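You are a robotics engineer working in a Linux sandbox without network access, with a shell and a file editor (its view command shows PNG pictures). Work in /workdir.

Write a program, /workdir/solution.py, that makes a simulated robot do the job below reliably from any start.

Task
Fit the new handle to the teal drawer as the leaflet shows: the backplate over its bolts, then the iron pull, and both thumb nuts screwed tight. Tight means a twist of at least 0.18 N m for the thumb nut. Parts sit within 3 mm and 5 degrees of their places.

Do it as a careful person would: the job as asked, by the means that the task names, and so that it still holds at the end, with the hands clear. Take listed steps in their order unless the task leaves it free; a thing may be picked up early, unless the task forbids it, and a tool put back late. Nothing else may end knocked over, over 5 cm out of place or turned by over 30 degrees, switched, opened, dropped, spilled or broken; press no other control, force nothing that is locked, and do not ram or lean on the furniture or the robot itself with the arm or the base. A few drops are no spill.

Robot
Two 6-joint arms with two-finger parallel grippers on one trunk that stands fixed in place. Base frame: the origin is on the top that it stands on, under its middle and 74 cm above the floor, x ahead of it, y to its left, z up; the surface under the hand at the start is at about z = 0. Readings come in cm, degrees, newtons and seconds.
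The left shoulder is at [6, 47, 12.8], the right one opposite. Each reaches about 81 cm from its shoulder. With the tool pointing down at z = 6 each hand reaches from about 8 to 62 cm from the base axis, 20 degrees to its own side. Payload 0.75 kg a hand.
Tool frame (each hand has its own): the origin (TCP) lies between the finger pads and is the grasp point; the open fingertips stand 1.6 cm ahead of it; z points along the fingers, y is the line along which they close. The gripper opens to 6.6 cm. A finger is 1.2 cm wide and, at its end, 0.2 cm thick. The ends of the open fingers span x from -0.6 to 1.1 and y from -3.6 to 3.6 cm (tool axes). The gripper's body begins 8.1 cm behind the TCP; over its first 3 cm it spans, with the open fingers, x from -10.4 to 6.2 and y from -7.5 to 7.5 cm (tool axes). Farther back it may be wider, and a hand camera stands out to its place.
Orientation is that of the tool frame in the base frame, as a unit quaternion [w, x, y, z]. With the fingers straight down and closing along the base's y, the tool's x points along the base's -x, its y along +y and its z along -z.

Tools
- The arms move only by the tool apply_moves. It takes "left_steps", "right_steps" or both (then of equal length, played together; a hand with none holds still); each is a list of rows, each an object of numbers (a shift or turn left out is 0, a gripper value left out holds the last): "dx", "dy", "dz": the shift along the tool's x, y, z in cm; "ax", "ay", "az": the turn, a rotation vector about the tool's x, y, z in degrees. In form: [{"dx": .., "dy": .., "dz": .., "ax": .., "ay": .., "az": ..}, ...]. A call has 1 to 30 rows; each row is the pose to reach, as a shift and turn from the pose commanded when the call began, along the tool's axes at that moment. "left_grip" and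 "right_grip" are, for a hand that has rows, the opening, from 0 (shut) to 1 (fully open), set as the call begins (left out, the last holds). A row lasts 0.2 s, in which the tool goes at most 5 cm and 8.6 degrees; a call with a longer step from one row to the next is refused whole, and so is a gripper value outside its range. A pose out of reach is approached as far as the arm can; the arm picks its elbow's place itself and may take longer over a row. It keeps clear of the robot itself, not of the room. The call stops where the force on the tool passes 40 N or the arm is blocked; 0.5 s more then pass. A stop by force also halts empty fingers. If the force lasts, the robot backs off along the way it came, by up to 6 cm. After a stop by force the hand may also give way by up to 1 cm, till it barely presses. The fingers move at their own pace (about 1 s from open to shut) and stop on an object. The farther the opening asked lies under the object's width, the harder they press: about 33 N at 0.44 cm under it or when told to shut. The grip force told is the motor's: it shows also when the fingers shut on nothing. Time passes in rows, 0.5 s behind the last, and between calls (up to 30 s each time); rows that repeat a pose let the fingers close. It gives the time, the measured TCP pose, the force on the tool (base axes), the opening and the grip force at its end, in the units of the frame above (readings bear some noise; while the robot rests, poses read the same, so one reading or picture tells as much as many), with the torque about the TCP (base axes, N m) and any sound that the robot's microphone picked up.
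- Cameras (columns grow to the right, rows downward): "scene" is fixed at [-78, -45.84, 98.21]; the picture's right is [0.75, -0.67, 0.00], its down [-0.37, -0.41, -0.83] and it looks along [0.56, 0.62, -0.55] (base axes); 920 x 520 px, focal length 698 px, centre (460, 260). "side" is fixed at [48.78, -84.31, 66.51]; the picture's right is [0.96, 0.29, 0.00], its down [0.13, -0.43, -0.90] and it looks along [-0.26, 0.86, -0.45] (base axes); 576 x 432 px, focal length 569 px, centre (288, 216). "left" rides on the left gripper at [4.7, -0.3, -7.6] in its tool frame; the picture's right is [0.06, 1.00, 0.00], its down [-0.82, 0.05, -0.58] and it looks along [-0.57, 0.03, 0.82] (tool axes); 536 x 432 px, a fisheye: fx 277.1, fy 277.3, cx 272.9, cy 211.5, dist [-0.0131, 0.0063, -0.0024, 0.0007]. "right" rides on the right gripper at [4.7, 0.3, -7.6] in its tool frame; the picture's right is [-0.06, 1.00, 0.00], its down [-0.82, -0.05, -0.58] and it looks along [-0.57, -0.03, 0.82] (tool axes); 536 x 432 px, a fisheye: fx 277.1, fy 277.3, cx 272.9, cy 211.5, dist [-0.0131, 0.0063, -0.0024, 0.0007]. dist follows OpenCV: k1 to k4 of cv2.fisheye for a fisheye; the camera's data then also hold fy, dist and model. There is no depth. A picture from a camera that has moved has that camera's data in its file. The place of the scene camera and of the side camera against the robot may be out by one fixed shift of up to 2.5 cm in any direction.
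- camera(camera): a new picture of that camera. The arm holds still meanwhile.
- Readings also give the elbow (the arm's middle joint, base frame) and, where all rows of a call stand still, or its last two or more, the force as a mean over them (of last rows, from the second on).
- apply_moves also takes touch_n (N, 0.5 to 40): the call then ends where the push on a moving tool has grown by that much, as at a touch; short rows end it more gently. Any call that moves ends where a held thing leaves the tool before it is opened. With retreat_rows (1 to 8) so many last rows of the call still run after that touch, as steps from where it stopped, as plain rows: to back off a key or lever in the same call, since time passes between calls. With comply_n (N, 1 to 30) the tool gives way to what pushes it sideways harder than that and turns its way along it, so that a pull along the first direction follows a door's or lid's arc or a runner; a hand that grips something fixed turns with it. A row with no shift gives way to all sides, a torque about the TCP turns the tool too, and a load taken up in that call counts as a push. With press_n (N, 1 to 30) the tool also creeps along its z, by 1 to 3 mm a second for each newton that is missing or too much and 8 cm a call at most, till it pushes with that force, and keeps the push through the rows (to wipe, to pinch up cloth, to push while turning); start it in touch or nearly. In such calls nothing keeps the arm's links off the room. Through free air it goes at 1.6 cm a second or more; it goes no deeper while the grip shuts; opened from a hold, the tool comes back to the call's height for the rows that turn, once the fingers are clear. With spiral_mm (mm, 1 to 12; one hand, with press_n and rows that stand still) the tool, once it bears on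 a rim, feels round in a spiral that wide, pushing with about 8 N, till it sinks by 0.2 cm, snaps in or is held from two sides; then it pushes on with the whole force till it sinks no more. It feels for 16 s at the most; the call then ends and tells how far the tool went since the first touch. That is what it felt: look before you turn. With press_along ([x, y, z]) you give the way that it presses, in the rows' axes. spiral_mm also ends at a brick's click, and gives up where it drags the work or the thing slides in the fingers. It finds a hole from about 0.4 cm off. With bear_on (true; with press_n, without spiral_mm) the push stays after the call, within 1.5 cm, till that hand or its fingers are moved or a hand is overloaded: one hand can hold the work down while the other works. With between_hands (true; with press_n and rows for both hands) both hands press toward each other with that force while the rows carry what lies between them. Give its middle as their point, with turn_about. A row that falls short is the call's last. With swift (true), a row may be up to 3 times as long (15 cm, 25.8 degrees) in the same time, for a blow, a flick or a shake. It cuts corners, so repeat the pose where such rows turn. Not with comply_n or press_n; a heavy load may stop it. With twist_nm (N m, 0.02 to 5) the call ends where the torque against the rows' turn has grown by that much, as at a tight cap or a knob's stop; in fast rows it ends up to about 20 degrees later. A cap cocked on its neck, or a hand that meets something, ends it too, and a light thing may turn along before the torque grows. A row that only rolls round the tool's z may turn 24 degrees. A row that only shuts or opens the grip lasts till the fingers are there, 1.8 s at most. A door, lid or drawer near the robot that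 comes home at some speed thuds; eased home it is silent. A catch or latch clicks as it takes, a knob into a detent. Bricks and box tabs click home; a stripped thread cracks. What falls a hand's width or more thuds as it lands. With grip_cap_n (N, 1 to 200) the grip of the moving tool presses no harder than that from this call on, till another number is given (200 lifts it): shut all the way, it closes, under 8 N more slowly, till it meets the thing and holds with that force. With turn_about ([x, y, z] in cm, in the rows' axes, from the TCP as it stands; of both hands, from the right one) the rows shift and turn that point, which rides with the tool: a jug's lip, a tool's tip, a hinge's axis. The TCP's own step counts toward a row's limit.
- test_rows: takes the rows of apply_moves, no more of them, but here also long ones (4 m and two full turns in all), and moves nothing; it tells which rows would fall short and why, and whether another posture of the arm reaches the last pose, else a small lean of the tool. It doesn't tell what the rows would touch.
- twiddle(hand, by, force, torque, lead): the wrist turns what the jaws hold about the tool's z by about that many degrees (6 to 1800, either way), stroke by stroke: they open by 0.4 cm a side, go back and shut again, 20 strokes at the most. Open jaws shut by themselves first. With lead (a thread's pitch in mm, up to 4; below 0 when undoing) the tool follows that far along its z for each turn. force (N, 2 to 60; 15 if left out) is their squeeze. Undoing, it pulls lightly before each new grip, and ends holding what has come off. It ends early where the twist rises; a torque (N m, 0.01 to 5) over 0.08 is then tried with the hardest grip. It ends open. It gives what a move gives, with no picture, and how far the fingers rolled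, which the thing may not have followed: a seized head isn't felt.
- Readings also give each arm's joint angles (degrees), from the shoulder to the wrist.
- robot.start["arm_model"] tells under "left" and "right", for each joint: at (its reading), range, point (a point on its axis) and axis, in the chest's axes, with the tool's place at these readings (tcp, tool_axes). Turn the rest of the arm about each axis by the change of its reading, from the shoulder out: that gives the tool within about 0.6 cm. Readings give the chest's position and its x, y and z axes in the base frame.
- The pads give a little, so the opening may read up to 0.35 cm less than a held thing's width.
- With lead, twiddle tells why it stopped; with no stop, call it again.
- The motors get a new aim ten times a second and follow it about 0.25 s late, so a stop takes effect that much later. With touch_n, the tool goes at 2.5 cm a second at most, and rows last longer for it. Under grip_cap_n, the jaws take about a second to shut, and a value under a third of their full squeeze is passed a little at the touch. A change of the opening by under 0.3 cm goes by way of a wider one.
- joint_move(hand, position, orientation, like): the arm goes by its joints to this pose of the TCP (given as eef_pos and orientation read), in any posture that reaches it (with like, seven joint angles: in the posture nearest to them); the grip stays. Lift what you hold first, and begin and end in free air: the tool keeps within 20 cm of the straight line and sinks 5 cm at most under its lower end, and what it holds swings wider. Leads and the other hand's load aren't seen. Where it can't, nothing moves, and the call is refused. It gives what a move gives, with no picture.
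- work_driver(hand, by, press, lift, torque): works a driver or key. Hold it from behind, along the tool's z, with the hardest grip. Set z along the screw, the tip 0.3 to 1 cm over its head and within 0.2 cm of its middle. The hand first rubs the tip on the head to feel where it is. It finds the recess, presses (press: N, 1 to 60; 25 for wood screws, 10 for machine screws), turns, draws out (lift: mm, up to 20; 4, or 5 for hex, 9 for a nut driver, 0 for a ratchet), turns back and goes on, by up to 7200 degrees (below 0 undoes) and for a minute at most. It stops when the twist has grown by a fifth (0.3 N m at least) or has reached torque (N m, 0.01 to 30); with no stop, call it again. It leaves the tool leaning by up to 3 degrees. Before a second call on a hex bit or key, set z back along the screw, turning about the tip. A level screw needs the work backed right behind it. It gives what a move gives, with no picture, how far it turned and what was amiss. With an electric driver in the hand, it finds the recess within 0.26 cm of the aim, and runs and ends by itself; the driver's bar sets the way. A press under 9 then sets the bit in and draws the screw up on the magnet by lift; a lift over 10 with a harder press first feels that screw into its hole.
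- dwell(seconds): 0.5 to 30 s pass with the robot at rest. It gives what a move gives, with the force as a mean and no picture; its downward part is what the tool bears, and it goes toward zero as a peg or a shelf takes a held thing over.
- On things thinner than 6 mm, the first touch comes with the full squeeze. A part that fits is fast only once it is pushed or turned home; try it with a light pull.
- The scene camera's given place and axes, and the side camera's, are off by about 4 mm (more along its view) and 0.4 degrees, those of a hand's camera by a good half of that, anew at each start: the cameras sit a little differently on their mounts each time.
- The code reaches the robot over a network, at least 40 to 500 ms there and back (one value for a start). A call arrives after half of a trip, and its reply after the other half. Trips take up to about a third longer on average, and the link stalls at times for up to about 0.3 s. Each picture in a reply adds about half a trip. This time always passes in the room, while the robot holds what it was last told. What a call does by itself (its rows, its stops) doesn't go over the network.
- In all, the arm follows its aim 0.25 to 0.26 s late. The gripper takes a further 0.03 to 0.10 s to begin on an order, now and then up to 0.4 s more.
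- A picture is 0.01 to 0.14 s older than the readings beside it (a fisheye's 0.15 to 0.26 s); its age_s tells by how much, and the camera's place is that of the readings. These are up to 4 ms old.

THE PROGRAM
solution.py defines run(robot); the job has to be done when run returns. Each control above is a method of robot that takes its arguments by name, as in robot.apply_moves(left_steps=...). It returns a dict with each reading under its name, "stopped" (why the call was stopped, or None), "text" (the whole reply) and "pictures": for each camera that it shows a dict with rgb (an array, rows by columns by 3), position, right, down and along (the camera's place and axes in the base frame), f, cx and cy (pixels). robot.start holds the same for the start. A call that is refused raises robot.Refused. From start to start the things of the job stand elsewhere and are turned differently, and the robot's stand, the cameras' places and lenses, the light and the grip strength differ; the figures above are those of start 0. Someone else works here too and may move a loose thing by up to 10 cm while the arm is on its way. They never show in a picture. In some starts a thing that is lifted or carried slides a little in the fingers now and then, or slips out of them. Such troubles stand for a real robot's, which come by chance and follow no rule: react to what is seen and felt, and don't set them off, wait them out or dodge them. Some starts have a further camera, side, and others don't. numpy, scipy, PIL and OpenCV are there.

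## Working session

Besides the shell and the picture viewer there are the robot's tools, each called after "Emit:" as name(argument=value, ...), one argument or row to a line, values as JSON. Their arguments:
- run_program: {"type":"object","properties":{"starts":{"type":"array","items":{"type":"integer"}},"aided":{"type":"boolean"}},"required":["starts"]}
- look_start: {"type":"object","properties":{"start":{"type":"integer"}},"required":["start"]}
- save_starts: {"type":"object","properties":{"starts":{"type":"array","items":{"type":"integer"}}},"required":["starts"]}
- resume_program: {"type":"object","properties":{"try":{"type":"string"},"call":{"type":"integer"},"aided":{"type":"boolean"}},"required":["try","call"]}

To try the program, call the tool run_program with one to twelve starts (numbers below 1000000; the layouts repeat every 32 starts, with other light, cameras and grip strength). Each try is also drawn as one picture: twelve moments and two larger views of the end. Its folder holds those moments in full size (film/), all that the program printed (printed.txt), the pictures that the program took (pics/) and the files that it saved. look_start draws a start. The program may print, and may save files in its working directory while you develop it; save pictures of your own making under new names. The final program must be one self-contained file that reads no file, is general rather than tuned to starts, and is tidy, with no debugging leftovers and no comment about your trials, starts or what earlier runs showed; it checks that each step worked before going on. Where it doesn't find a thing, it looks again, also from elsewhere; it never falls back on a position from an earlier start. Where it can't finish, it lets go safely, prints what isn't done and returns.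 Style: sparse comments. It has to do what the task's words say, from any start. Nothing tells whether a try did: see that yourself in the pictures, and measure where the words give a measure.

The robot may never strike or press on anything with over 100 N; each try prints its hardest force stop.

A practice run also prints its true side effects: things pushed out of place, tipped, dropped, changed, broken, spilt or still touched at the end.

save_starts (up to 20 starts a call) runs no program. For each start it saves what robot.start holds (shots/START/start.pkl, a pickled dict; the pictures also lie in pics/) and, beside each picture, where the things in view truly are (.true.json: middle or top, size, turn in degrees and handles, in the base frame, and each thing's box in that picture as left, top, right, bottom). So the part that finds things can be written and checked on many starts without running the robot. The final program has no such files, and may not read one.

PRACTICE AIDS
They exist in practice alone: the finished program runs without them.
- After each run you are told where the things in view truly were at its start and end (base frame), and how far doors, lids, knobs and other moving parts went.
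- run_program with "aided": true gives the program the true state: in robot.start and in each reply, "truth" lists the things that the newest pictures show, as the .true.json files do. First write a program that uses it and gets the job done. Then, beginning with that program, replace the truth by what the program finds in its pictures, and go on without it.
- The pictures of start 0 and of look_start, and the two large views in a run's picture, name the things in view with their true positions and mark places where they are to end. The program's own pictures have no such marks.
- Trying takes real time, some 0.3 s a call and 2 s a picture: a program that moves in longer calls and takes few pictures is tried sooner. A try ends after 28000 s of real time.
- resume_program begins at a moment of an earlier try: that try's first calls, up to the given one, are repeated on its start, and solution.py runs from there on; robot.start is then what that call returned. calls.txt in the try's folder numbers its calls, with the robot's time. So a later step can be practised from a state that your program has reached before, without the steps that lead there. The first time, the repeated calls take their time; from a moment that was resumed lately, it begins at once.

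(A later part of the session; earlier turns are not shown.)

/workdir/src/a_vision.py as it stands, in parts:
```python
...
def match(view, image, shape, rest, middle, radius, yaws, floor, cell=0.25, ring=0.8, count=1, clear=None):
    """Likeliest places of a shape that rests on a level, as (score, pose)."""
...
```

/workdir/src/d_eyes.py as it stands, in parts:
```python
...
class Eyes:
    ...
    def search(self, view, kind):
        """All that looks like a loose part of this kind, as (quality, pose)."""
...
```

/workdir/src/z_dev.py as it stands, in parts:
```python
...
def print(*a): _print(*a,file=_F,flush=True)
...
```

```bash
cd /workdir && cat src/c_room.py
```

```text
from b_kin import *  #DEV


# ------------------------------------------------------------------- parts

def white(view):
    return np.minimum(view.r, view.b)


def grey(view):
    return view.b - 1.5 * view.r


def dark(view):
    return -view.g


def yellow(view):
    return (view.r + view.g) / 2 - view.b


def golden(view):
    return 100 * yellow(view) / (yellow(view) + 2 * view.b + 22)


def brass(view):
    return 2 * np.clip(golden(view), 5, 40)


def teal(view):
    return np.clip((view.g - view.r) / (view.g + view.r + 20), -0.02, 0.08)


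@dataclass(eq=False)
class Kind:
    name: str
    shape: Shape
    on_table: Callable
    on_drawer: Callable
    edges: tuple
    edges_held: tuple
    width: float
    openings: tuple
    grip_height: float
    depths: tuple
    seat: float
    turns: tuple
    shifts: tuple
    rolls: tuple

    def __post_init__(self):
        corners = np.vstack(self.shape.pieces)
        self.low, self.high = corners.min(0), corners.max(0)
        self.points = lattice(self.low, self.high)
        self.turns = np.array([turn(z=a) for a in self.turns])
        self.holes = np.array([(hole[0], 0, 0) for hole in self.shape.holes] or [(0, 0, 0)], float)
        leans = list(itertools.product(self.shifts, (0, -12, 12, -24, 24, -35, 35), self.rolls))
        self.grasps = np.array([grasp_pose((x, y, self.grip_height), 0, pitch, roll)
                                @ pose((-0.25, 0, self.depths[1] - TIP + self.width / 2 * abs(np.radians(roll))))
                                for (x, y), pitch, roll in leans])
        self.awkward = np.array([x * x + 2 * y * y + (pitch / 15) ** 2 + 7 * (roll / max(self.rolls)) ** 2
                                 for (x, y), pitch, roll in leans])

    def image(self, view, held=False):
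        return np.dstack([feature(view) for feature in (self.edges_held if held else self.edges)]).squeeze()


@dataclass(eq=False)
class Part:
    kind: Kind
    pose: np.ndarray = None
    last: np.ndarray = None
    fitted: np.ndarray = None


def lattice(low, high, step=2.0):
    axes = [np.linspace(a, b, int(np.ceil((b - a) / step)) + 1) for a, b in zip(low, high)]
    P = np.stack(np.meshgrid(*axes), -1).reshape(-1, 3)
    return P[((P == low) | (P == high)).any(1)]


BACKPLATE = Kind("backplate", PLATE, white, white, (white,), (white,), width=3.9, openings=(6.6, 5.2), grip_height=0.2,
                 depths=(0.1, 0.55), seat=0.0, turns=(0, 180), rolls=(0, -6, 6, -12, 12),
                 shifts=tuple(itertools.product((0, -1.6, 1.6), (0, -0.8, 0.8))))
HANDLE = Kind("pull", PULL, grey, dark, (grey, dark), (dark,), width=1.3, openings=(3.6, 2.6), grip_height=BAR,
              depths=(0.3, 1.2), seat=0.4, turns=(0, 180), rolls=(0, -12, 12, -24, 24, -36, 36),
              shifts=((0, 0), (-1.5, 0), (1.5, 0)))
THUMB_NUT = Kind("thumb nut", NUT, brass, brass, (yellow, golden), (yellow, golden), width=2.5, openings=(4.4, 3.5),
                 grip_height=1.05, depths=(0.2, 0.85), seat=0.9, turns=range(0, 360, 20), rolls=(0, -6, 6, -12, 12),
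                 shifts=((0, 0),))


# -------------------------------------------------------------------- room

def hand_points(width):
    """Points on the gripper's body, and on its fingertips, in the tool's frame."""
    h = width / 2
    finger = [lattice((-0.2 - 0.35 * d, h, TIP - d), (0.9 + 0.27 * d, h + 0.25 + 0.33 * d, TIP - d), 2.5)
              for d in (0, 1.5, 3, 4.5, 6)]
    finger = [np.vstack([P, P * [1, -1, 1]]) for P in finger]
    body = [lattice((-3, -7.5, -9.5), (3, 7.5, -6.2)), lattice((4, -1.1, -8.6), (6.2, 1.1, -6.6), 2.2),
            lattice((-10.4, -2.5, -12.1), (-4.4, 2.5, -8.1))]
    return np.vstack(body + finger[2:]), np.vstack(finger[:2])


class Box:
    def __init__(self, low, high, T=np.eye(4)):
        self.inward, self.half = inv(T @ pose(np.add(low, high) / 2)), np.subtract(high, low) / 2

    def distance(self, P):
        d = abs(apply(self.inward, P)) - self.half
        return norm(np.maximum(d, 0), axis=-1) + np.minimum(d.max(-1), 0)

    def gap(self, clouds):
        """Least distance of each cloud of points; those far off get only a lower bound."""
        middle = clouds.mean(1)
        gap = self.distance(middle) - norm(clouds[0] - middle[0], axis=1).max()
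        gap[gap < 7] = self.distance(clouds[gap < 7]).min(1)
        return gap

    def hides(self, eye, P):
        origin = apply(self.inward, eye)
        ray = apply(self.inward, P) - origin + 1e-9
        a, b = (-self.half - origin) / ray, (self.half - origin) / ray
        return np.maximum(np.minimum(a, b).max(-1), 0) < np.minimum(np.maximum(a, b).min(-1), 1)


class Room:
    """What the arms must keep clear of, and the choice of grasps and ways that do so."""

    def __init__(self, belief, arms, parts):
        self.belief, self.arms, self.parts = belief, arms, parts
        self.leaflet, self.rest = None, None
        self.robot = [Box((-3, -3, 0), (3, 3, 90), turn(y=-15)), Box((-5, -5, 0), (5, 5, 6))]
        feet = [pose(arm.links.shoulder * [1, 1, 0]) for arm in arms]
        self.robot += [Box((-20, -6, 0), (5.5, 6, 17), foot) for foot in feet]
        self.bases = [Box((-20, -10.3, 2.5), (10.3, 10.3, 9.5), foot) for foot in feet]

    def drawer_box(self):
        return Box((-16, -5.6, -TOP), (16, 5.6, 0), self.belief.drawer)

    def in_sight(self):
        boxes = self.robot + ([] if self.belief.base is None else [self.drawer_box()])
        return boxes + ([] if self.leaflet is None else [Box((-0.3, -21.5, -1), (0.5, 21.5, 33), self.leaflet)])

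    def borders(self):
        """Other things line the work area, so keep within what the job takes up."""
        used = np.vstack([(0, 0, 0)] + [apply(p.pose, p.kind.points) for p in self.parts if p.pose is not None])
        far = max(used[:, 0].max() + 2, 43 if self.leaflet is None else 52)
        return [*self.bases, Box((0, -90, -5), (20, 90, 33), pose((far, 0, 0), (0, 35, 0))),
                Box((22, max(used[:, 1].max() + 5, 53), 0), (80, 120, 24)),
                Box((18, -120, 0), (80, min(used[:, 1].min() - 4, -20), 3.6))]

    def loose(self, but):
        boxes = [Box(p.kind.low, p.kind.high, p.pose) for p in self.parts
                 if p is not but and p.pose is not None and p.fitted is None]
        if self.rest is not None and not (but and but.kind is BACKPLATE):
            boxes.append(Box((-8, -2.8, -1.4), (8, 2.8, 0), self.rest))
        return boxes

    def fittings(self):
        if self.belief.base is None:
            return []
        bar = [Box((-3.2, -0.7, 0), (3.2, 0.7, 4.4), self.belief.drawer) for p in self.parts
               if p.kind is HANDLE and p.fitted is not None]
        return bar + [Box((-9, -0.5, 0), (9, 0.5, 2.2), self.belief.drawer)]

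    def floor(self, p):
        return TOP if self.belief.base is not None and self.drawer_box().distance([*p[:2], 1]) < 0 else 0.0

    def clearance(self, arm, q, width, part=None, cargo=None):
        T, joints, _ = arm.links.frames(q + arm.error[:6])
        body, tips = hand_points(width)
        if cargo is not None:
            body = np.vstack([body, tips, cargo])
        body, tips = apply_each(T, body), apply_each(T, tips)
        links = np.concatenate([np.linspace(joints[2], joints[4], 9, axis=1),
                                np.linspace(joints[4], T[:, :3, 3], 7, axis=1)[:, 1:4]], 1)
        gaps = [body[..., 2].min(1)]
        for box in self.in_sight() + self.borders():
            gaps += [box.gap(body), box.distance(links).min(1) - 3.8]
        for box in self.loose(part):
            gaps += [box.gap(body), box.gap(tips) + 0.7]
        return np.min(gaps + [box.gap(body) for box in self.fittings()], 0)

    def cost(self, arm, T, width, part=None, backs=(0, 3, 6, 9), headroom=3):
        """How poorly the arm can stand at each tool pose of T and back away from it; infinite where it cannot."""
        flat = T.reshape(-1, 4, 4)
        q = arm.angles(flat)
        cost = (np.maximum(42 - q[:, 2], 0) / 10) ** 2 + (q[:, 5] / 140) ** 4
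        gap = np.where(arm.links.allows(q) & arm.links.allows(arm.angles(up(headroom) @ flat)), 2.0, 0.0)
        for back in backs:
            live = gap > 0.3
            if live.any():
                q = arm.posture(flat[live] @ up(-back))
                gap[live] = np.minimum(gap[live], self.clearance(arm, q, width, part))
        return np.where(gap > 0.3, cost + 4 * (2 - gap) ** 2, np.inf).reshape(T.shape[:-2])

    def put_costs(self, arm, part, sites, grasps):
        """Cost of setting the part on each site (rows) with each grasp (columns), and the best turn for it.

        A nut is judged against its bolt well only from steeply above.
        """
        T = (np.array(sites)[:, None] @ part.kind.turns)[:, :, None] @ grasps
        cost = self.cost(arm, T, part.kind.openings[1], part, (0, 6))
        if part.kind is THUMB_NUT:
            pitch = np.degrees(np.arcsin(np.clip(-T[..., 2, 0], 0, 1)))
            on_bolt = np.array(sites)[:, 2, 3, None, None] > TOP + 1
            cost += np.where(on_bolt, np.where(pitch < 19, (pitch / 5) ** 2, np.inf), 0)
        return cost.min(1), cost.argmin(1)

    def take_options(self, arm, part):
        """Cost, tool pose in the part's frame and opening of the best way to take the part with each grasp."""
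        kind, options = part.kind, []
        for extra, width in enumerate(kind.openings):
            G = kind.turns[:, None] @ kind.grasps
            T = part.pose @ G
            sunk = self.floor(part.pose[:3, 3]) + 0.05 - apply_each(T, hand_points(width)[1])[..., 2].min(-1)
            back = np.maximum(sunk, 0) / np.maximum(-T[..., 2, 2], 0.1)
            G[..., 3] -= back[..., None] * G[..., 2]
            aside = abs(inv(G) @ [0, 0, kind.grip_height, 1])[..., 1]
            fits = (back <= kind.depths[1] - kind.depths[0]) & (aside + kind.width / 2 + 0.35 < width / 2)
            options += zip(np.where(fits, self.cost(arm, part.pose @ G, width, part) + extra, np.inf), G,
                           itertools.repeat(width))
        costs, poses, widths = map(np.array, zip(*options))
        best = costs.argmin(0)
        return costs.min(0) + kind.awkward, poses[best, np.arange(len(best))], widths[best]

    def halfway_sites(self, part, goals):
        """Free places to set the part down for a new grasp, and the cost from each of them on to a goal."""
        kind, D = part.kind, self.belief.drawer
        yaws = (0,) if kind is THUMB_NUT else (0, 45, 90, 135)
        sites = np.array([pose((x, y, 0), (0, 0, yaw)) for x in range(10, 42, 4) for y in range(-10, 44, 4)
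                          for yaw in yaws])
        clouds = apply_each(sites, kind.points)
        gap = np.min([box.gap(clouds) for box in self.in_sight() + self.borders() + self.loose(None)], 0)
        sites = list(sites[gap > 3])
        if kind is THUMB_NUT:
            sites += [D @ pose((x, 0, 0)) for x in (-13.4, 13.4)]
        sites = np.array(sites).reshape(-1, 4, 4)
        plain = abs(kind.grasps[:, 1, 2]) + abs(kind.grasps[:, 1, 3]) < 0.01
        onward = np.full(len(sites), np.inf)
        for arm in self.arms:
            last = self.put_costs(arm, part, goals, kind.grasps[plain])[0].min(0) + kind.awkward[plain]
            some = np.argsort(last)[:3]
            first = self.put_costs(arm, part, sites, kind.grasps[plain][some])[0]
            onward = np.minimum(onward, (first + last[some]).min(1))
        return sites[onward < np.inf], onward[onward < np.inf] + (10 if kind is THUMB_NUT else 20)

    def plan_grasp(self, part, goals):
        """The arm, grasp and opening that bring the part to a goal most easily, if need be by a halfway site."""
        takes = {arm: self.take_options(arm, part) for arm in self.arms}

        def best(sites, onward, count):
            plans = []
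            for arm, (costs, grasps, widths) in takes.items():
                some = [i for i in np.argsort(costs)[:count] if costs[i] < np.inf]
                if some and len(sites):
                    put = (self.put_costs(arm, part, sites, grasps[some])[0] + onward).min(0)
                    plans += [(costs[i] + c, arm, grasps[i], widths[i]) for i, c in zip(some, put)]
            return min(plans, key=lambda plan: plan[0], default=(np.inf,))

        plan = best(goals, 0, None)
        if plan[0] > 12:
            sites, onward = self.halfway_sites(part, goals)
            plan = min(plan, best(sites, onward[:, None], 10), key=lambda plan: plan[0])
        if plan[0] == np.inf:
            raise Trouble(f"no hand can take the {part.kind.name} where it lies")
        return plan

    def best_site(self, arm, hold, sites, onward=0):
        cost, turns = self.put_costs(arm, arm.load, sites, inv(hold)[None])
        i = (cost[:, 0] + onward).argmin()
        return sites[i] @ arm.load.kind.turns[turns[i, 0]] if cost[i, 0] < np.inf else None

    def plan_set_down(self, arm, goals):
        """Poses of load and tool for a new grasp; what tilt the arm cannot make up for, the table will level."""
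        part = arm.load
        sites, onward = self.halfway_sites(part, goals)
        for hold in map(arm.eased_hold, (0, 0.35, 0.7, 1)):
            W = self.best_site(arm, hold, [*sites, part.pose], np.r_[onward, 10 if arm.askew else 100])
            if W is not None:
                return W, W @ inv(hold)
        return part.pose, part.pose @ inv(hold)

    def way_out(self, arm):
        """Shift that brings a part just grasped to where it can rise freely."""
        cargo, plans = apply(arm.hold, arm.load.kind.points), []
        shifts = [-3 * arm.tool[:3, 2], (0, 0, 3), *lathe([(1.5, 1), (3, 1), (5, 1), (7, 1)], n=12)]
        for shift in shifts:
            way = np.array([up(z) @ pose(shift) @ arm.tool for z in (0, 3, 7, 11)])
            gaps = [box.gap(apply_each(way, cargo)).min() for box in self.in_sight() + self.bases]
            gaps += [box.distance(apply(way[0], cargo)).min() + 0.7 for box in self.loose(arm.load)]
            gaps += [self.clearance(arm, arm.posture(way), arm.width, arm.load).min() + 0.5]
            gaps += [1.5 if arm.links.allows(arm.angles(way[0])) else 0]
            plans.append(min(gaps) - 0.03 * norm(shift[:2]) * bool(plans))
        return np.array(shifts[np.argmax(plans)])

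    def route(self, arm, T):
        """Postures that lead to T: up as far as needed, across by the joints, and down."""
        def rise(T):
            way = arm.posture(np.array([up(z) @ T for z in range(0, 36, 4)]))
            gaps = self.clearance(arm, way, arm.width, arm.load, cargo)
            return list(way[np.cumprod(gaps >= min(gaps[0] - 0.2, 0.8)) > 0])

        def gap(*qs):
            way = np.vstack([np.linspace(a, b, int(abs(b - a).max() / 2.5) + 2) for a, b in zip(qs, qs[1:])])
            return self.clearance(arm, way, arm.width, arm.load, cargo).min()

        cargo = apply(arm.hold, arm.load.kind.points) if arm.load else np.zeros((0, 3))
        out, down = rise(arm.tool), rise(T)
        pairs = sorted(itertools.product(range(len(out)), range(len(down))), key=sum)
        hub = arm.posture(grasp_pose((24, 26 * arm.sign, 33), 0))
        for margin, via in ((3, []), (1.5, []), (1.5, [hub]), (0.5, [hub])):
            for i, j in pairs:
                if gap(out[i], *via, down[j]) > margin:
                    return out[1:i + 1] + via + down[j::-1]
        raise Trouble("there is no clear way for the arm")

    def viewpoint(self, arms, points, distances, used=()):
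        """The arm and tool pose from which most of the points are seen, away from the places in `used`."""
        plans = []
        for arm in arms:
            T = np.array([grasp_pose(points.mean(0), heading, pitch) @ pose([0.17 * d, 0, -d] - arm.mount[:3, 3])
                          for heading in range(0, 360, 15) for pitch in (-30, -10, 10, 30, 45, 58) for d in distances])
            cost = self.cost(arm, T, OPEN, backs=(0, -3))
            clear = arm.unhidden(OPEN)
            for c, tool in zip(cost[cost < np.inf], T[cost < np.inf]):
                eye = (tool @ arm.mount)[:3, 3]
                seen = sample(clear, arm.lens.pixels(apply(inv(tool @ arm.mount), points)))
                seen *= ~np.any([box.hides(eye, points + [0, 0, 0.3]) for box in self.in_sight()], 0)
                sight = eye - points.mean(0)
                c += 30 * (1 - seen.mean()) + 15 * (1 - unit(sight)[2]) + 0.25 * norm(sight)
                plans.append((c + sum(max(0, 12 - norm(eye - p)) for p in used), arm, tool))
        if not plans:
            raise Trouble("no hand gets near enough to look")
        return min(plans, key=lambda plan: plan[0])[1:]
```

```bash
cd /workdir && cat src/d_eyes.py src/z_dev.py src/y_resume.py src/x1.py; cat dev.sh rbuild.sh ev.sh pr.sh
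```

```text
from c_room import *  #DEV
note = show = keep = lambda *a: None  #DEV


# -------------------------------------------------------------- perception

class Eyes:
    """Finds things in pictures. `front` is the drawer's pose as the last picture showed it."""

    def __init__(self, room):
        self.room, self.belief = room, room.belief
        self.front = None
        self.leaflet_votes, self.chip_votes = 0, np.zeros(2)

    def fit_fingers(self, arm, view):
        if arm.finger_fits < 3 and arm.width > OPEN - 0.15:
            C, H, S = self.belief.expect(arm, drawer=False)
            image = np.dstack([-view.g, 2 * view.b - 2.6 * view.r, 0.5 * view.g])
            fit = Fit(view, fingers(OPEN), image, C, S, (16, 10, 5, 2, 2), arm.lens.clear)
            if fit.share > 0.85:
                self.belief.absorb(H, S, fit)
                arm.finger_fits += 1

    def look(self, arm):
        view = arm.look()
        self.fit_fingers(arm, view)
        keep(self, arm, view)  #LOG
        return view

    @staticmethod
    def spot_drawer(view):
        return match(view, teal(view), FRONT, up(TOP), (28, 5), 30, range(0, 180, 4), 0.02, 0.6, 1.5)[0]

    def fit_drawer(self, arm, view, clear, search):
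        C, H, S = self.belief.expect(arm, drawer=True)
        paint = cv2.GaussianBlur(np.where(view.g > 250, 0.06, teal(view)), (0, 0), 2)
        near = likeliest(view, FRONT, paint, C, S, clear, 1.3) if search else C
        riders, strays = [], []
        for part in self.room.parts[::-1]:
            if part.fitted is not None:
                if part.kind is not THUMB_NUT:
                    riders.append((part.kind.shape.moved(part.fitted), part.kind.on_drawer(view), clear))
                clear = clear * (1 - view.cover(part.kind.shape, near @ part.fitted, 3))
            elif part.pose is not None and part is not arm.load and part.pose[2, 3] > TOP - 2:
                clear = clear * (1 - view.cover(part.kind.shape, near @ inv(self.belief.drawer) @ part.pose, 4))

        def marks(C):
            found = chips(view, C, clear * (1 - view.cover(BOLTS, C, 3)))
            both_ways = np.array([CHIPS, -CHIPS])
            apart = norm(found[None, :, None] - both_ways[:, None], axis=3)
            self.chip_votes += (apart.min(2) < 0.25).sum(1)
            way = self.chip_votes.argmax()
            known = apart[way].min(1) < 0.5
            strays.append((~known).sum())
            return both_ways[way, apart[way].argmin(1)[known]], view.pixels(apply(C, found[known]))

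        fit = Fit(view, FRONT, view.g - view.r, C, S, (14, 8, 5, 3, 2), clear, marks, 2, begin=near, riders=riders)
        note(' drawer', fit.share, fit.good, fit.marks, strays[-1], search, fit.shift)  #LOG
        show('drawer', view, getattr(view, 'items', []) + [(FRONT, fit.C), (BOLTS, fit.C)] + [(r[0], fit.C) for r in riders])  #LOG
        return H, S, fit, fit.share > 0.7 and fit.good > 40 and strays[-1] <= 1 + fit.marks

    def follow_drawer(self, arm, view, clear=None):
        """Update the drawer's pose and the arm's errors from a picture; search for the drawer if it has moved."""
        belief, clear = self.belief, view.clear if clear is None else clear
        H, S, fit, sound = self.fit_drawer(arm, view, clear, not arm.calibrated)
        if not sound:
            kept = belief.P.copy()
            belief.loosen_drawer(8)
            wide = self.fit_drawer(arm, view, clear, True)
            if wide[2].share > 0.6 and wide[2].good + 5 * wide[2].marks > 1.1 * fit.good + 5 * fit.marks:
                H, S, fit, _ = wide
            else:
                belief.P = kept
        if fit.share < 0.5 or fit.good < 30:
            raise Trouble("the drawer is not where it was")
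        belief.absorb(H, S, fit)
        view.T, arm.calibrated = arm.camera, True
        self.front = view.T @ fit.C

    def open_table(self, view):
        """Mask of the pixels that show the table."""
        h, w = view.r.shape
        rays = view.rays(np.stack(np.meshgrid(np.arange(1.5, w, 4), np.arange(1.5, h, 4)), -1)) @ view.T[:3, :3].T
        eye = view.T[:3, 3]
        ground = eye + rays * eye[2] / np.maximum(-rays[..., 2:], 0.05)
        shown = ~np.any([box.hides(eye, ground) for box in self.room.in_sight()], 0) & (rays[..., 2] < -0.25)
        return view.clear * cv2.resize(cv2.erode(shown.astype(np.float32), None), (w, h),
                                       interpolation=cv2.INTER_NEAREST)

    def find_leaflet(self, view):
        places = np.array([pose((x, y, 0), (0, 0, yaw)) for x in np.arange(40, 58, 0.75) for y in range(-22, 38)
                           for yaw in range(-10, 11, 2)]) @ turn(y=35)
        rim = np.array([(0, y, 0) for y in range(-20, 21, 2)] + [(0, s * 21, z) for s in (1, -1) for z in range(1, 20, 2)])
        inward = 0.7 * np.array([(0, 0, 1)] * 21 + [(0, -1, 0)] * 10 + [(0, 1, 0)] * 10)
        light = np.log(cv2.GaussianBlur(white(view), (0, 0), 1) + 10)
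        clear = view.clear * (1 - view.cover(FRONT, inv(view.T) @ self.belief.drawer, 4))
        inner, outer = (view.pixels(apply_each(inv(view.T) @ places, P)) for P in (rim + inward, rim - inward))
        step = np.clip(sample(light, inner) - sample(light, outer), -0.1, 0.4) - 0.12
        self.leaflet_votes = self.leaflet_votes + (step * sample(clear, inner) * sample(clear, outer)).sum(1)
        if self.leaflet_votes.max() > 3:
            self.room.leaflet = places[self.leaflet_votes.argmax()]
        note(' leaflet', self.leaflet_votes.max(), untwist(places[self.leaflet_votes.argmax()] @ turn(y=-35) @ pose((9.6, 0, 0))))  #LOG

    def measure(self, view, kind, W, table=None):
        """How well the part's outline shows near the pose W, from 0 to 1, and its pose."""
        on_table = self.room.floor(W[:3, 3]) == 0
        clear = view.clear if not on_table else self.open_table(view) if table is None else table
        C, image = inv(view.T) @ W, kind.image(view)
        far = norm(C[:3, 3])
        reaches = (int(np.clip(300 / far, 5, 20)), int(np.clip(150 / far, 4, 10)), 4, 2, 2)
        long = kind is not THUMB_NUT
        step = 3 if long else 2
        fit = Fit(view, kind.shape, image, C, spread(1, 1, 0.1, 0.4, 0.4, 4 if long else 0.01), reaches, clear, step=step)
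        if long:
            leaning = Fit(view, kind.shape, image, fit.C, spread(0.5, 0.5, 0.6, 4, 4, 2), (8, 4, 2, 2), clear, step=step)
            fit = leaning if leaning.good > 1.08 * fit.good + 3 else fit
        whole = len(kind.shape.outline(inv(fit.C)[:3, 3], step / view.f[0])[0])
        quality = fit.good / max(fit.seen, (0.4 if long else 0.7) * whole) - 0.3 * max(abs(fit.swell) - 1, 0)
        return quality, view.T @ fit.C

    def height_on_bolt(self, view, seat):
        C = inv(view.T) @ self.front @ pose((*seat[:2, 3], 1.2))
        fit = Fit(view, NUT, THUMB_NUT.image(view), C, spread(0.12, 0.12, 0.6, 1, 1, 0.01), (16, 8, 4, 2, 2), step=2)
        note(' on bolt', fit.share, fit.swell, fit.shift + [0, 0, 1.2, 0, 0, 0]); show('nut', view, [(NUT, fit.C)])  #LOG
        return 1.2 + fit.shift[2] if fit.share > 0.5 and fit.good > 20 and norm(fit.shift[:2]) < 0.5 else None

    def search(self, view, kind):
        """All that looks like a loose part of this kind, as (quality, pose)."""
        table, eye, D = self.open_table(view), view.T[:3, 3], self.belief.drawer
        ahead = view.T[:3, :3] @ [0, -0.42, 0.91]
        middle = eye + ahead * eye[2] / max(-ahead[2], 0.6)
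        levels = [(z, kind.on_table, table, middle, min(14 + 0.7 * eye[2], 42))
                  for z in ((0, 1.4) if kind is BACKPLATE else (0,))]
        if eye[2] > TOP + 8:
            levels.append((TOP + min(kind.seat, 0.2), kind.on_drawer, view.clear, D[:3, 3], 16))
        found, long = [], kind is not THUMB_NUT
        for z, feature, clear, middle, radius in levels:
            for score, W in match(view, feature(view), kind.shape, up(z), middle, radius,
                                  range(0, 180, 4) if long else (0,), 4 if long else 12, 0.3 if long else 0.2,
                                  count=2 if long else 5, clear=clear):
                if score > 0.45 and self.may_lie(kind, W):
                    quality, W = self.measure(view, kind, W, table)
                    found.append(((score + quality) / 2 if long else 0.8 * score + 0.2 * quality, W))
                    note('  cand', kind.name, score, quality, untwist(W))  #LOG
        if not long:
            for seat in (pose((x, 0, 1.55)) for x in (SPAN, -SPAN)):
                if self.may_lie(kind, D @ seat) and self.height_on_bolt(view, seat) is not None:
                    found.append((1.0, D @ seat))
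        show('search', view, [(kind.shape, inv(view.T) @ W) for q, W in found if q > .4])  #LOG
        return sorted(found, key=lambda f: -f[0])

    def may_lie(self, kind, W):
        x, y, z = p = W[:3, 3]
        taken = [(self.belief.drawer @ part.fitted)[:2, 3] for part in self.room.parts
                 if part.kind is kind and part.fitted is not None]
        return (-10 < x < 56 and -48 < y < 66 and abs(self.room.floor(p) - z) < 5
                and all(norm(p[:2] - other) > 2 for other in taken))

    def follow_load(self, arm, view):
        """Measure where the held part sits in the fingers; gives the pixels that it leaves clear."""
        kind, to_camera = arm.load.kind, inv(arm.mount)
        image = kind.image(view, held=True)
        give = (0.25, 0.08, 0.4, 3, 4, 1) if kind is THUMB_NUT else (0.4, 0.12, 0.25, 4, 4, 1.5)

        def attempt(about, begin, slack):
            A = adjoint(inv(about)) * [slack, 1, slack, slack, slack, 1]
            return Fit(view, kind.shape, image, to_camera @ about, A @ spread(*give) @ A.T, (14, 8, 4, 2, 2),
                       step=2.5, begin=to_camera @ begin)

        fit = attempt(arm.settled, arm.hold, 1)
        if fit.share < (0.62 if kind is THUMB_NUT else 0.78) or abs(fit.swell) > 1.4:
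            slides = [pose(p) for p in ((0, 0, 0), (1, 0, 0), (-1, 0, 0), (0, 0, 0.6))]
            slides += [turn(x=a) for a in (15, -15)] + [turn(y=s * a) for a in (10, 20, 30, 42) for s in (1, -1)]
            other = max((attempt(T @ arm.hold, T @ arm.hold, 2) for T in slides), key=lambda f: f.good * f.share ** 2)
            other = attempt(arm.mount @ other.C, arm.mount @ other.C, 2)
            if other.good > (1.3 if kind is THUMB_NUT else 1.07) * fit.good and other.share > max(fit.share, 0.6):
                fit, arm.settled = other, arm.mount @ other.C
        note(' held', fit.share, fit.swell, untwist(turn(y=180) @ arm.mount @ fit.C))  #LOG
        view.items = [(kind.shape, fit.C)]  #LOG
        arm.askew = fit.share < 0.45 or tilt_of(inv(arm.taken) @ arm.mount @ fit.C) > 12
        if fit.share < 0.45:
            show('held', view, view.items)  #LOG
            raise Trouble(f"the {kind.name} cannot be made out in the fingers")
        arm.hold = arm.mount @ fit.C
        return view.clear * (1 - view.cover(kind.shape, fit.C, 3))
import pickle, time, traceback
np.set_printoptions(precision=2,suppress=True,linewidth=200)
class _Rec:
    def __init__(s,robot):
        s.r=robot; s.start=robot.start; s.Refused=robot.Refused; s.log=[('start',{},robot.start)]; s.n=0; s.truth=robot.start.get('truth',[])
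    def __getattr__(s,name):
        def f(**kw):
            r=getattr(s.r,name)(**kw); s.n+=1; s.log.append((name,kw,r)); s.truth=r.get('truth',s.truth)
            extra=[l for l in r['text'].split('\n') if not l.startswith(('t:','left_','right_','chest','head pan','taken','left joints','right joints','stops so far'))]
            if extra and 'torque grew' not in extra[0]: note('  !',name,' | '.join(extra)[:160])
            return r
        return f
REC=None; _k=[0]
_F=open('notes.txt','w'); _print=print
def print(*a): _print(*a,file=_F,flush=True)
def note(*a): print(REC.n if REC else '',*[round(float(x),2) if isinstance(x,(float,np.floating)) else x for x in a])
def show(tag,v,items):
    sc=1.5; im=cv2.resize(np.clip(v.rgb[...,::-1],0,255).astype(np.uint8),None,fx=sc,fy=sc,interpolation=cv2.INTER_CUBIC)
    cols=[(0,0,255),(0,255,0),(255,0,255),(0,255,255),(255,128,0)]
    for k,(sh,C) in enumerate(items):
        P=sh if isinstance(sh,np.ndarray) else sh.outline(inv(C)[:3,3],5/v.f[0])[0]
        for u in v.pixels(apply(C,P)):
            if abs(u).max()<3000: cv2.circle(im,tuple(np.round(((u+.5)*sc-.5)*8).astype(int)),6,cols[k%5],-1,cv2.LINE_AA,3)
    _k[0]+=1; cv2.imwrite(f'd{REC.n:03d}_{_k[0]:03d}_{tag}.jpg',im,[1,88])
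def true(name): return [(t['centre'],t['yaw'],t['tilt'],t['foot_top_z']) for t in REC.truth if name in t['name']]
KEPT=[]
def keep(eyes,arm,view):
    cp=lambda x: None if x is None else np.array(x)
    KEPT.append(dict(n=REC.n,view=view,side=arm.side,mount=arm.mount,q=arm.q.copy(),width=arm.width,truth=REC.truth,eyes=eyes,
        load=arm.load and arm.load.kind.name,hold=cp(arm.hold),taken=cp(arm.settled),x=eyes.belief.x.copy(),P=eyes.belief.P.copy(),base=cp(eyes.belief.base),calibrated=arm.calibrated,
        parts=[(cp(p.pose),cp(p.fitted)) for p in eyes.room.parts]))
def dump():
    for k in KEPT:
        v=k.pop('view'); e=k.pop('eyes'); k.update(T=v.T,leaflet=e.room.leaflet,rest=e.room.rest)
    pickle.dump(KEPT,open('views.pkl','wb'))
_run=run
def run(robot):
    global REC
    REC=_Rec(robot); t0=time.process_time()
    try: _run(REC)
    except Exception: traceback.print_exc(file=_F); _print('CRASH')
    finally:
        print('cpu',round(time.process_time()-t0)); pickle.dump(REC.log,open('log.pkl','wb')); dump()
def restore(robot,run,call):
    import glob
    R=f'/workdir/runs/{run}'
    L=pickle.load(open(R+'/log.pkl','rb')); k=[k for k in pickle.load(open(R+'/views.pkl','rb')) if k['n']<=call][-1]
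    now=robot.start; robot.start=L[0][2]; job=Job(robot); b=job.belief
    b.x[:]=k['x']; b.P=k['P']; b.base=k['base']; job.eyes.front=b.drawer; job.room.leaflet=k['leaflet']; job.room.rest=k['rest']
    for p,(W,f) in zip(job.parts,k['parts']): p.pose,p.fitted=W,f
    for a in job.arms:
        a.read(now); a.finger_fits=3
        if a.side==k['side']: job.arm=a; a.calibrated=True
    return job,k
def run(robot):
    job,k=restore(robot,'024_start11',170); arm=job.arm; part=job.parts[2]; seat=pose((-8,0,1.55))
    def tell(tag,*a):
        job.nut_height(part,seat); note('>>',tag,*a,[t[:3] for t in true('thumb') if t[0][2]>10])
    along=yaw_of(inv(job.screwing_pose(arm,seat,0))@job.eyes.front); along=min(wrap(along+np.array([0,180])),key=abs); note('>> along',along)
    def stroke(h,x,at,by,step,lean=(0,0),n=1):
        T=job.screwing_pose(arm,seat,h)@turn(z=at)@pose((-x,0,0))@up(.8)@turn(*lean)@up(-.8)
        arm.roll(arm.q+arm.lag,arm.angles(T)[5]); arm.settle(T,(0.08,0.08,0.1,0.8,0.8,3),up(1.2)); st=arm.q+arm.lag; arm.pinch(THUMB_NUT); w=arm.width; tw=[]
        for i in range(n):
            a0=st[5]+i*by; arm.send([np.r_[st[:5],a] for a in np.linspace(a0,a0+by,int(np.ceil(by/step))+1)[1:]]); tw.append(arm.torque)
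        arm.grip(3.6); arm.roll(st,st[5]); tell((h,x,round(at),by,step,lean),w,np.array(tw))
    tell('start')
    for i in range(3): stroke(1.1,.22,-8+12*i,5,5,n=3)
    for i in range(2): stroke(1.1,.22,-8+12*i,22,22)
    for i in range(2): stroke(1.1,.22,-8+12*i,22,1)
    for i in range(2): stroke(1.6,.3,-8+12*i,8,8,n=3)
    for i in range(2): stroke(1.35,.3,-8+12*i,8,8,n=3)
    for i in range(2): stroke(1.2,.22,-8+12*i,8,8,(5,0),n=3)
    for i in range(2): stroke(1.2,.22,-8+12*i,8,8,(0,12),n=3)
    stroke(1.2,.22,along-10,8,8,n=2)
    for i in range(2): stroke(0.65,.1,along-10,8,8,n=2)
    arm.slide(job.screwing_pose(arm,seat,1.2)@turn(z=along))
#!/bin/bash
cd /workdir; ./build.sh src/a_vision.py src/b_kin.py src/c_room.py src/d_eyes.py src/e_job.py src/z_dev.py
#!/bin/bash
cd /workdir; ./build.sh src/a_vision.py src/b_kin.py src/c_room.py src/d_eyes.py src/e_job.py src/y_resume.py $1 src/z_dev.py
#!/bin/bash
# ev.sh run : events of all starts of a run
for R in /workdir/runs/$(printf %03d $1)_*; do echo "== ${R##*/}"; grep -E "${2:-\^\^\^|Stopped|Twist|cpu|Error|File|  !}" $R/notes.txt | tr -s ' ' | sed 's/\], /]/g; s/, /,/g' | cut -c1-${3:-150} | head -${4:-14}; done
#!/bin/bash
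# pr.sh start [exclude] : brief log of the newest run of that start
R=$(ls -d /workdir/runs/*_start$1 | tail -1); F=$R/notes.txt; [ -f $F ] || F=$R/printed.txt
grep -v '^ *$' $F | grep -Ev "${2:-drawer (0\.9|1\.0)|cand|seat\?|leaflet|stroke.*True}" | tr -s ' ' | cut -c1-150
```

```bash
cd /workdir && ls runs | tail -40 | tr '\n' ' '; echo; grep -h -E "stroke|wrench|on bolt" runs/027_start12/notes.txt | tr -s ' ' | cut -c1-170 | head -50
```

```text
013_start47 014_start47 015_start47 016_start47 017_start29 018_start29 019_start29 020_start29 021_start0 021_start29 022_start0 022_start1 022_start2 022_start3 022_start4 022_start5 022_start6 022_start7 023_start1 023_start2 023_start3 023_start4 023_start6 023_start7 024_start10 024_start11 024_start12 024_start13 024_start14 024_start4 024_start8 024_start9 025_start4 026_start11 027_start12 027_start17 027_start20 027_start23 027_start31 027_start4 
15 on bolt 0.0 0.0 [0. 0. 1.2 0. 0. 0. ]
15 on bolt 0.04 -0.05 [-0.02 0. 1.69 -0.01 -0.07 0. ]
15 on bolt 0.07 0.06 [ 0.01 0.02 0.69 -0.04 0.02 -0. ]
15 on bolt 0.0 0.0 [0. 0. 1.2 0. 0. 0. ]
117 on bolt 0.3 -0.07 [-0.02 0.03 0.13 -0. 0.01 0. ]
117 on bolt 0.12 -0.06 [ 0.02 0. 1.45 0. 0.03 -0. ]
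143 on bolt 0.92 0.27 [-0.04 0.04 1.52 -0.31 0.01 -0. ]
146 on bolt 0.9 0.22 [-0.04 0.05 1.56 -0.36 -0.13 0. ]
153 stroke 260 True 0.04 2.48 [-8. 0.1 1.62] [-0.02 -0.3 0.19] [([34.7, -1.3, 17.2], -83.0, 0)]
157 stroke 260 True 0.09 2.55 [-8.01 0.05 1.78] [-0.07 -0.35 0.19] [([34.8, -1.3, 17.2], 20.0, 0)]
161 stroke 212 False -0.03 2.52 [-7.97 0.1 1.94] [-0.07 -0.37 0.19] [([34.8, -1.3, 17.1], 169.0, 0)]
165 on bolt 0.93 0.21 [-0.05 0.06 1.37 -0.46 0.16 -0. ]
178 wrench [ 0.03 -0.01 0.01 0.02] 0.75 2.52 [-7.94 -0.3 1.76] [([34.8, -1.3, 17.1], 152.0, 0)]
182 on bolt 0.88 0.22 [-0.04 0.05 1.35 -0.84 0.01 -0. ]
188 stroke 259 True 0.07 2.48 [-7.86 0.02 1.33] [ 0.06 -0.12 0.16] [([34.8, -1.3, 17.0], -104.0, 0)]
192 stroke 259 True 0.05 2.52 [-8.07 -0. 1.54] [ 0. -0.1 0.19] [([34.8, -1.3, 17.0], -3.0, 0)]
196 stroke 259 True 0.05 2.52 [-7.94 -0.01 1.49] [ 0.01 -0.01 0.18] [([34.8, -1.3, 16.9], 98.0, 0)]
200 stroke 259 True -0.0 2.55 [-8.07 -0.02 1.41] [ 0.01 -0.01 0.19] [([34.8, -1.3, 16.8], -161.0, 0)]
204 stroke 259 True 0.06 2.52 [-8.03 0.03 1.29] [ 0.04 -0.01 0.06] [([34.8, -1.3, 16.7], -59.0, 0)]
208 on bolt 0.89 0.19 [-0.05 0.06 1.01 -0.42 0.04 -0. ]
219 stroke 243 False 0.0 0.0 [-7.23 0.72 1.12] [-0.03 -0.13 -0.17] [([35.2, -2.2, 16.7], 149.0, 0)]
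223 on bolt 0.88 0.32 [-0.04 0.09 0.99 -0.43 -0.24 -0. ]
230 wrench [0.18 0.23 0.27 0.22] 2.12 2.48 [-7.92 -0.31 1.32] [([36.5, -1.4, 16.7], 147.0, 0)]
245 wrench [0.29 0.2 0.13 0.1 ] 1.02 2.48 [-7.98 -0.27 1.34] [([36.5, -1.4, 16.7], 145.0, 0)]
260 wrench [0.11 0.15 0.19 0.28] 1.71 2.45 [-8.04 0.09 1.09] [([36.4, -1.5, 16.7], 145.0, 0)]
264 on bolt 0.82 0.12 [-0.03 0.07 0.98 -0.31 0.11 0. ]
270 on bolt 0.33 -0.12 [-0.02 0.02 0.13 0.01 0.04 -0. ]
273 on bolt 0.0 0.0 [0. 0. 1.2 0. 0. 0. ]
303 on bolt 0.86 0.2 [ 0.03 0.03 1.49 -0.43 -0.16 0. ]
306 on bolt 0.77 0.23 [ 0.05 0.03 1.52 -0.8 0.4 0. ]
312 stroke 260 True 0.03 2.52 [8.03 0.01 1.65] [-0.02 0.07 -0.01] [([34.5, 14.4, 17.2], -136.0, 0)]
316 stroke 260 True 0.04 2.52 [ 8.02 -0.08 1.71] [-0.04 0.13 0.04] [([34.4, 14.4, 17.2], -34.0, 0)]
320 stroke 259 True 0.03 2.52 [8.09 0.04 1.63] [-0.07 0.24 -0.05] [([34.4, 14.5, 17.1], 67.0, 0)]
324 stroke 259 True 0.04 2.52 [ 8.08 -0.22 1.69] [-0.08 0.28 0.01] [([34.5, 14.5, 17.0], 168.0, 0)]
328 stroke 259 True 0.05 2.55 [ 8.13 -0.16 1.62] [-0.09 0.3 0.01] [([34.4, 14.5, 16.9], -91.0, 0)]
332 on bolt 0.83 0.18 [ 0.06 0.05 1.19 -0.58 0.39 -0. ]
336 stroke 259 True 0.02 2.52 [8.05 0.01 1.35] [-0.01 0. -0.03] [([34.5, 14.5, 16.9], 12.0, 0)]
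340 stroke 260 True 0.01 2.52 [8.06 0.05 1.39] [-0.04 0.02 -0.04] [([34.5, 14.6, 16.8], 112.0, 0)]
344 stroke 259 True 0.01 2.52 [ 8.09 -0.05 1.38] [-0.08 0.04 -0.04] [([34.5, 14.6, 16.7], -146.0, 0)]
348 stroke 259 True 0.11 2.52 [ 8.12 -0.12 1.45] [-0.07 0.07 -0.04] [([34.5, 14.6, 16.7], 104.0, 0)]
352 stroke 34 False -0.06 2.1 [7.63 0.56 1.55] [-0.11 0.12 -0.03] [([34.7, 14.8, 16.7], 98.0, 0)]
356 on bolt 0.78 0.15 [ 0.06 0.07 0.97 -0.09 0.3 0. ]
366 wrench [0.23 0.29 0.28 0.24] 1.92 2.48 [ 7.89 -0.22 1.35] [([34.7, 14.8, 16.7], 94.0, 0)]
378 wrench [0.2 0.19 0.12 0.11] 1.0 2.48 [ 7.83 -0.16 1.19] [([34.7, 14.8, 16.7], 93.0, 0)]
388 wrench [0.1 0.15 0.29 0.26] 1.99 2.48 [ 7.84 -0.08 1.26] [([34.6, 14.8, 16.7], 92.0, 0)]
392 on bolt 0.8 0.13 [ 0.07 0.03 0.94 -0.43 0.35 -0. ]
403 wrench [0.07 0.2 0.21 0.37] 2.58 2.48 [ 7.84 -0.18 1.4 ] [([34.7, 14.8, 16.7], 91.0, 0)]
407 on bolt 0.74 0.15 [ 0.05 0.07 0.97 -0.56 0.17 -0. ]
```

```bash
cd /workdir && cat > t30.py <<'E'
import re,glob,sys
for R in sorted(sum([glob.glob(f'runs/{int(a):03d}_*') for a in sys.argv[1:]],[])):
    out=[];last=None
    for l in open(R+'/notes.txt'):
        m=re.match(r'(\d+)\s+stroke (-?\d+) (\w+) (\S+) (\S+)',l)
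        y=re.search(r'\], (-?[\d.]+), \d+\)\]',l)
        if 'screw' in l: out.append('\n   ');last=None
        if (m or 'wrench' in l) and y:
            yaw=float(y.group(1)); d='?' if last is None else int((last-yaw+20)%360-20); last=yaw
            if m:
                if m.group(3)=='True' and (d=='?' or abs(d-int(m.group(2)))<15): out.append('.')
                else: out.append(f" [{m.group(2)}{m.group(3)[0]} n{d} t{m.group(4)} w{m.group(5)}]")
            else: out.append(f' w{d}')
    print(R[5:],''.join(out))
E
python3 t30.py 23 24 27 | cut -c1-200
```

```text
023_start1 
   ........ [105F n103 t-0.09 w2.54] w10 w2 w1 w2
   ........ [105F n107 t-0.11 w2.54] w12 w2 w0 w1
023_start2 
   ........ [220F n122 t-0.08 w2.28] w7 w1 w1 w11
   ........ [145F n105 t-0.06 w2.54] w12 w3 w0 w1 w1
023_start3 
   ........ [126F n112 t-0.08 w2.53] w12 w1 w1 w1
   ........ [158F n166 t-0.08 w2.56] w8 w1 w3
023_start4 
023_start6 
   ........ [118F n105 t-0.06 w2.52] w9 w5 w1 w1
    [131F n? t-0.03 w2.36] w15....... [246F n230 t-0.07 w2.52] w12 w5 w1
023_start7 
   ........ [119F n113 t-0.13 w2.55] w7 w1 w1 w1 w1 w1 w0
   ........ [109F n108 t-0.09 w2.55] w3 w5 w1 w0 w1
024_start10 
   ........ [112F n101 t-0.1 w2.52] w6 w7 w4 w0
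   ........ [117F n107 t-0.13 w2.55] w12 w3 w1
024_start11 
   ........ [203F n165 t-0.14 w2.56] w4 w5 w1 w1 w0 w1 w0 w1 w1 w0
   ........ [164F n113 t-0.1 w2.52] w7 w2 w0 w1 w2
024_start12 
024_start13 
   ........ [212F n119 t-0.01 w0.87] w9 w3 w3 w2
   ........ [169F n150 t-0.07 w2.55] w12 w7 w8 w1 w1
024_start14 
   ........ [117F n107 t-0.11 w2.54] w9 w2 w1 w2 w1 w1
   ........ [118F n105 t-0.11 w2.54] w11 w5 w0
024_start4 
024_start8 
   ........ [117F n95 t-0.08 w2.52] w15 w5 w3 w0 w1
    [11F n? t-0.02 w2.34]
    [167F n? t-0.05 w2.36] w16....... [197F n192 t-0.09 w2.52] w14 w4 w0
024_start9 
    [10F n? t-0.05 w2.35] w15........ [76F n79 t-0.1 w2.54] w10 w5 w2
   ........ [113F n101 t-0.14 w2.54] w13 w3 w3
027_start12 
   .. [212F n211 t-0.03 w2.52] w17..... [243F n152 t0.0 w0.0] w2 w2 w0
   ........ [259T n110 t0.11 w2.52] [34F n6 t-0.06 w2.1] w4 w1 w1 w1
027_start17 
   ........ [188F n109 t0.04 w0.0] w12 w2 w1
   ........ [259T n217 t0.15 w2.46] [96F n4 t0.02 w0.26] w3 w2 w0
027_start20 
027_start23 
   ........ [102F n93 t-0.11 w2.54] w13 w7 w2 w2
027_start31 
   ........ [260T n129 t0.02 w1.89] [259T n2 t0.2 w2.53] [259T n1 t0.18 w2.53] [259T n1 t0.13 w2.53] [143F n-1 t-0.03 w0.0] w1 w1 w1 w0
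   ........ [260T n119 t-0.02 w0.0]
    [112F n? t0.02 w0.0]
   . [68F n0 t-0.06 w2.56] w3 w0 w1 w1
027_start4 
   ........ [260T n181 t0.05 w2.06]
   
   
   
   
   
   
   
   
   
   
```

```bash
cd /workdir && python3 - <<'E'
import pickle
L=pickle.load(open('runs/027_start12/log.pkl','rb'))
for i in (161,219,348,352):
    n,kw,r=L[i]
    s=[k for k in kw if k.endswith('steps')][0]
    print(i,n,{k:v for k,v in kw.items() if k!=s},[round(x['az']) for x in kw[s]])
    print([l for l in r['text'].split('\n') if not l.startswith(('left_','right_','chest'))], r['t']-L[i-1][2]['t'])
E
grep -l twiddle runs/*/calls.txt | head
```

```text
161 apply_moves {'twist_nm': 0.085} [0, 22, 43, 65, 87, 108, 130, 152, 173, -165, -143, -122, -100]
['t: 267.6', "right joints allow a turn about the tool's z of: [90.0, -250.0]", 'stopped in row 13 (right hand): the torque grew by the amount asked; the commanded pose is now the measured one'] 5.100000000000023
219 apply_moves {'twist_nm': 0.085} [0, 22, 43, 65, 87, 108, 130, 152, 173, -165, -143, -122, -100]
['t: 369.4', "right joints allow a turn about the tool's z of: [60.0, -280.0]", 'stopped in row 13 (right hand): the held thing left the tool; the commanded pose is now the measured one'] 4.599999999999966
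348 apply_moves {'twist_nm': 0.085} [0, 22, 43, 65, 87, 108, 130, 152, 173, -165, -143, -122, -100]
['t: 600.5', "left joints allow a turn about the tool's z of: [40.0, -300.0]"] 4.600000000000023
352 apply_moves {'twist_nm': 0.085} [0, 22, 43, 65, 87, 108, 130, 152, 173, -165, -143, -122, -100]
['t: 608.9', "left joints allow a turn about the tool's z of: [270.0, -80.0]", 'stopped in row 4 (left hand): the torque grew by the amount asked; the commanded pose is now the measured one'] 1.6000000000000227
runs/012_start47/calls.txt
runs/014_start47/calls.txt
runs/015_start47/calls.txt
```

```bash
cd /workdir && python3 - <<'E'
import pickle,numpy as np
np.set_printoptions(precision=2,suppress=True,linewidth=200)
for R,k in (('024_start14',[0,1,8]),('027_start31',[0,8,9,10,12])):
    L=pickle.load(open(f'runs/{R}/log.pkl','rb'))
    I=[i for i,(n,kw,r) in enumerate(L) if 'twist_nm' in kw]
    for j in k:
        i=I[j]; n,kw,r=L[i]
        s=[k for k in kw if k.endswith('steps')][0]
        print(R,i,{k:v for k,v in kw.items() if k!=s},L[i-1][1].get('grip_cap_n'),[round(x['az']) for x in kw[s]],round(r['t']-L[i-1][2]['t'],1))
        print('    ',np.array(list(kw[s][0].values())),np.array(list(kw[s][5].values())),r['stopped'])
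E
grep -h twiddle runs/01[245]_start47/calls.txt | cut -c1-250 | head -8
```

```text
024_start14 115 {'twist_nm': 0.085} 11 [0, 22, 43, 65, 87, 108, 130, 152, 173, -165, -143, -122, -100] 4.8
     [-0.  0. -0. -0.  0. -0.] [ -0.     0.    -0.    -0.    -0.   108.33] None
024_start14 119 {'twist_nm': 0.085} 11 [0, 22, 43, 65, 87, 108, 130, 152, 173, -165, -143, -122, -100] 4.8
     [-0.  0. -0. -0.  0. -0.] [ -0.     0.    -0.    -0.    -0.   108.33] None
024_start14 147 {'twist_nm': 0.085} 11 [0, 22, 43, 65, 87, 108, 130, 152, 173, -165, -143, -122, -100] 2.8
     [-0.  0. -0. -0.  0. -0.] [ -0.     0.    -0.    -0.    -0.   108.33] stopped in row 7 (right hand): the torque grew by the amount asked; the commanded pose is now the measured one
027_start31 120 {'twist_nm': 0.085} 16 [0, 22, 43, 65, 87, 108, 130, 152, 173, -165, -143, -122, -100] 4.7
     [ 0.02  0.02  0.07  0.03 -0.09  0.11] [  0.02   0.02   0.07  -0.06  -0.09 108.44] None
027_start31 157 {'twist_nm': 0.085} 16 [0, 22, 43, 65, 87, 108, 130, 152, 173, -165, -143, -122, -100] 5.4
     [ 0.02  0.01  0.07 -0.05 -0.05  0.03] [  0.02   0.01   0.07  -0.08   0.02 108.37] None
027_start31 161 {'twist_nm': 0.085} 16 [0, 22, 43, 65, 87, 108, 130, 152, 173, -165, -143, -122, -100] 4.7
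     [-0.04  0.02  0.07 -0.07 -0.11  0.  ] [ -0.04   0.02   0.07  -0.15  -0.01 108.34] None
027_start31 168 {'twist_nm': 0.085} 16 [0, 22, 43, 65, 87, 108, 130, 152, 173, -165, -143, -122, -100] 4.7
     [ 0.   -0.01  0.07 -0.02 -0.1   0.04] [  0.    -0.01   0.07  -0.11  -0.05 108.37] None
027_start31 176 {'twist_nm': 0.085} 16 [0, 22, 43, 65, 87, 108, 130, 152, 173, -165, -143, -122, -100] 3.3
     [-0.02  0.01  0.1  -0.14 -0.13 -0.  ] [ -0.02   0.01   0.1   -0.22   0.04 108.33] stopped in row 10 (right hand): the held thing left the tool; the commanded pose is now the measured one
114 207.3 s twiddle
117 271.1 s twiddle
120 293.2 s twiddle
123 297.0 s twiddle
126 300.7 s twiddle
98 119.1 s twiddle
99 121.3 s twiddle
210 305.2 s twiddle
```

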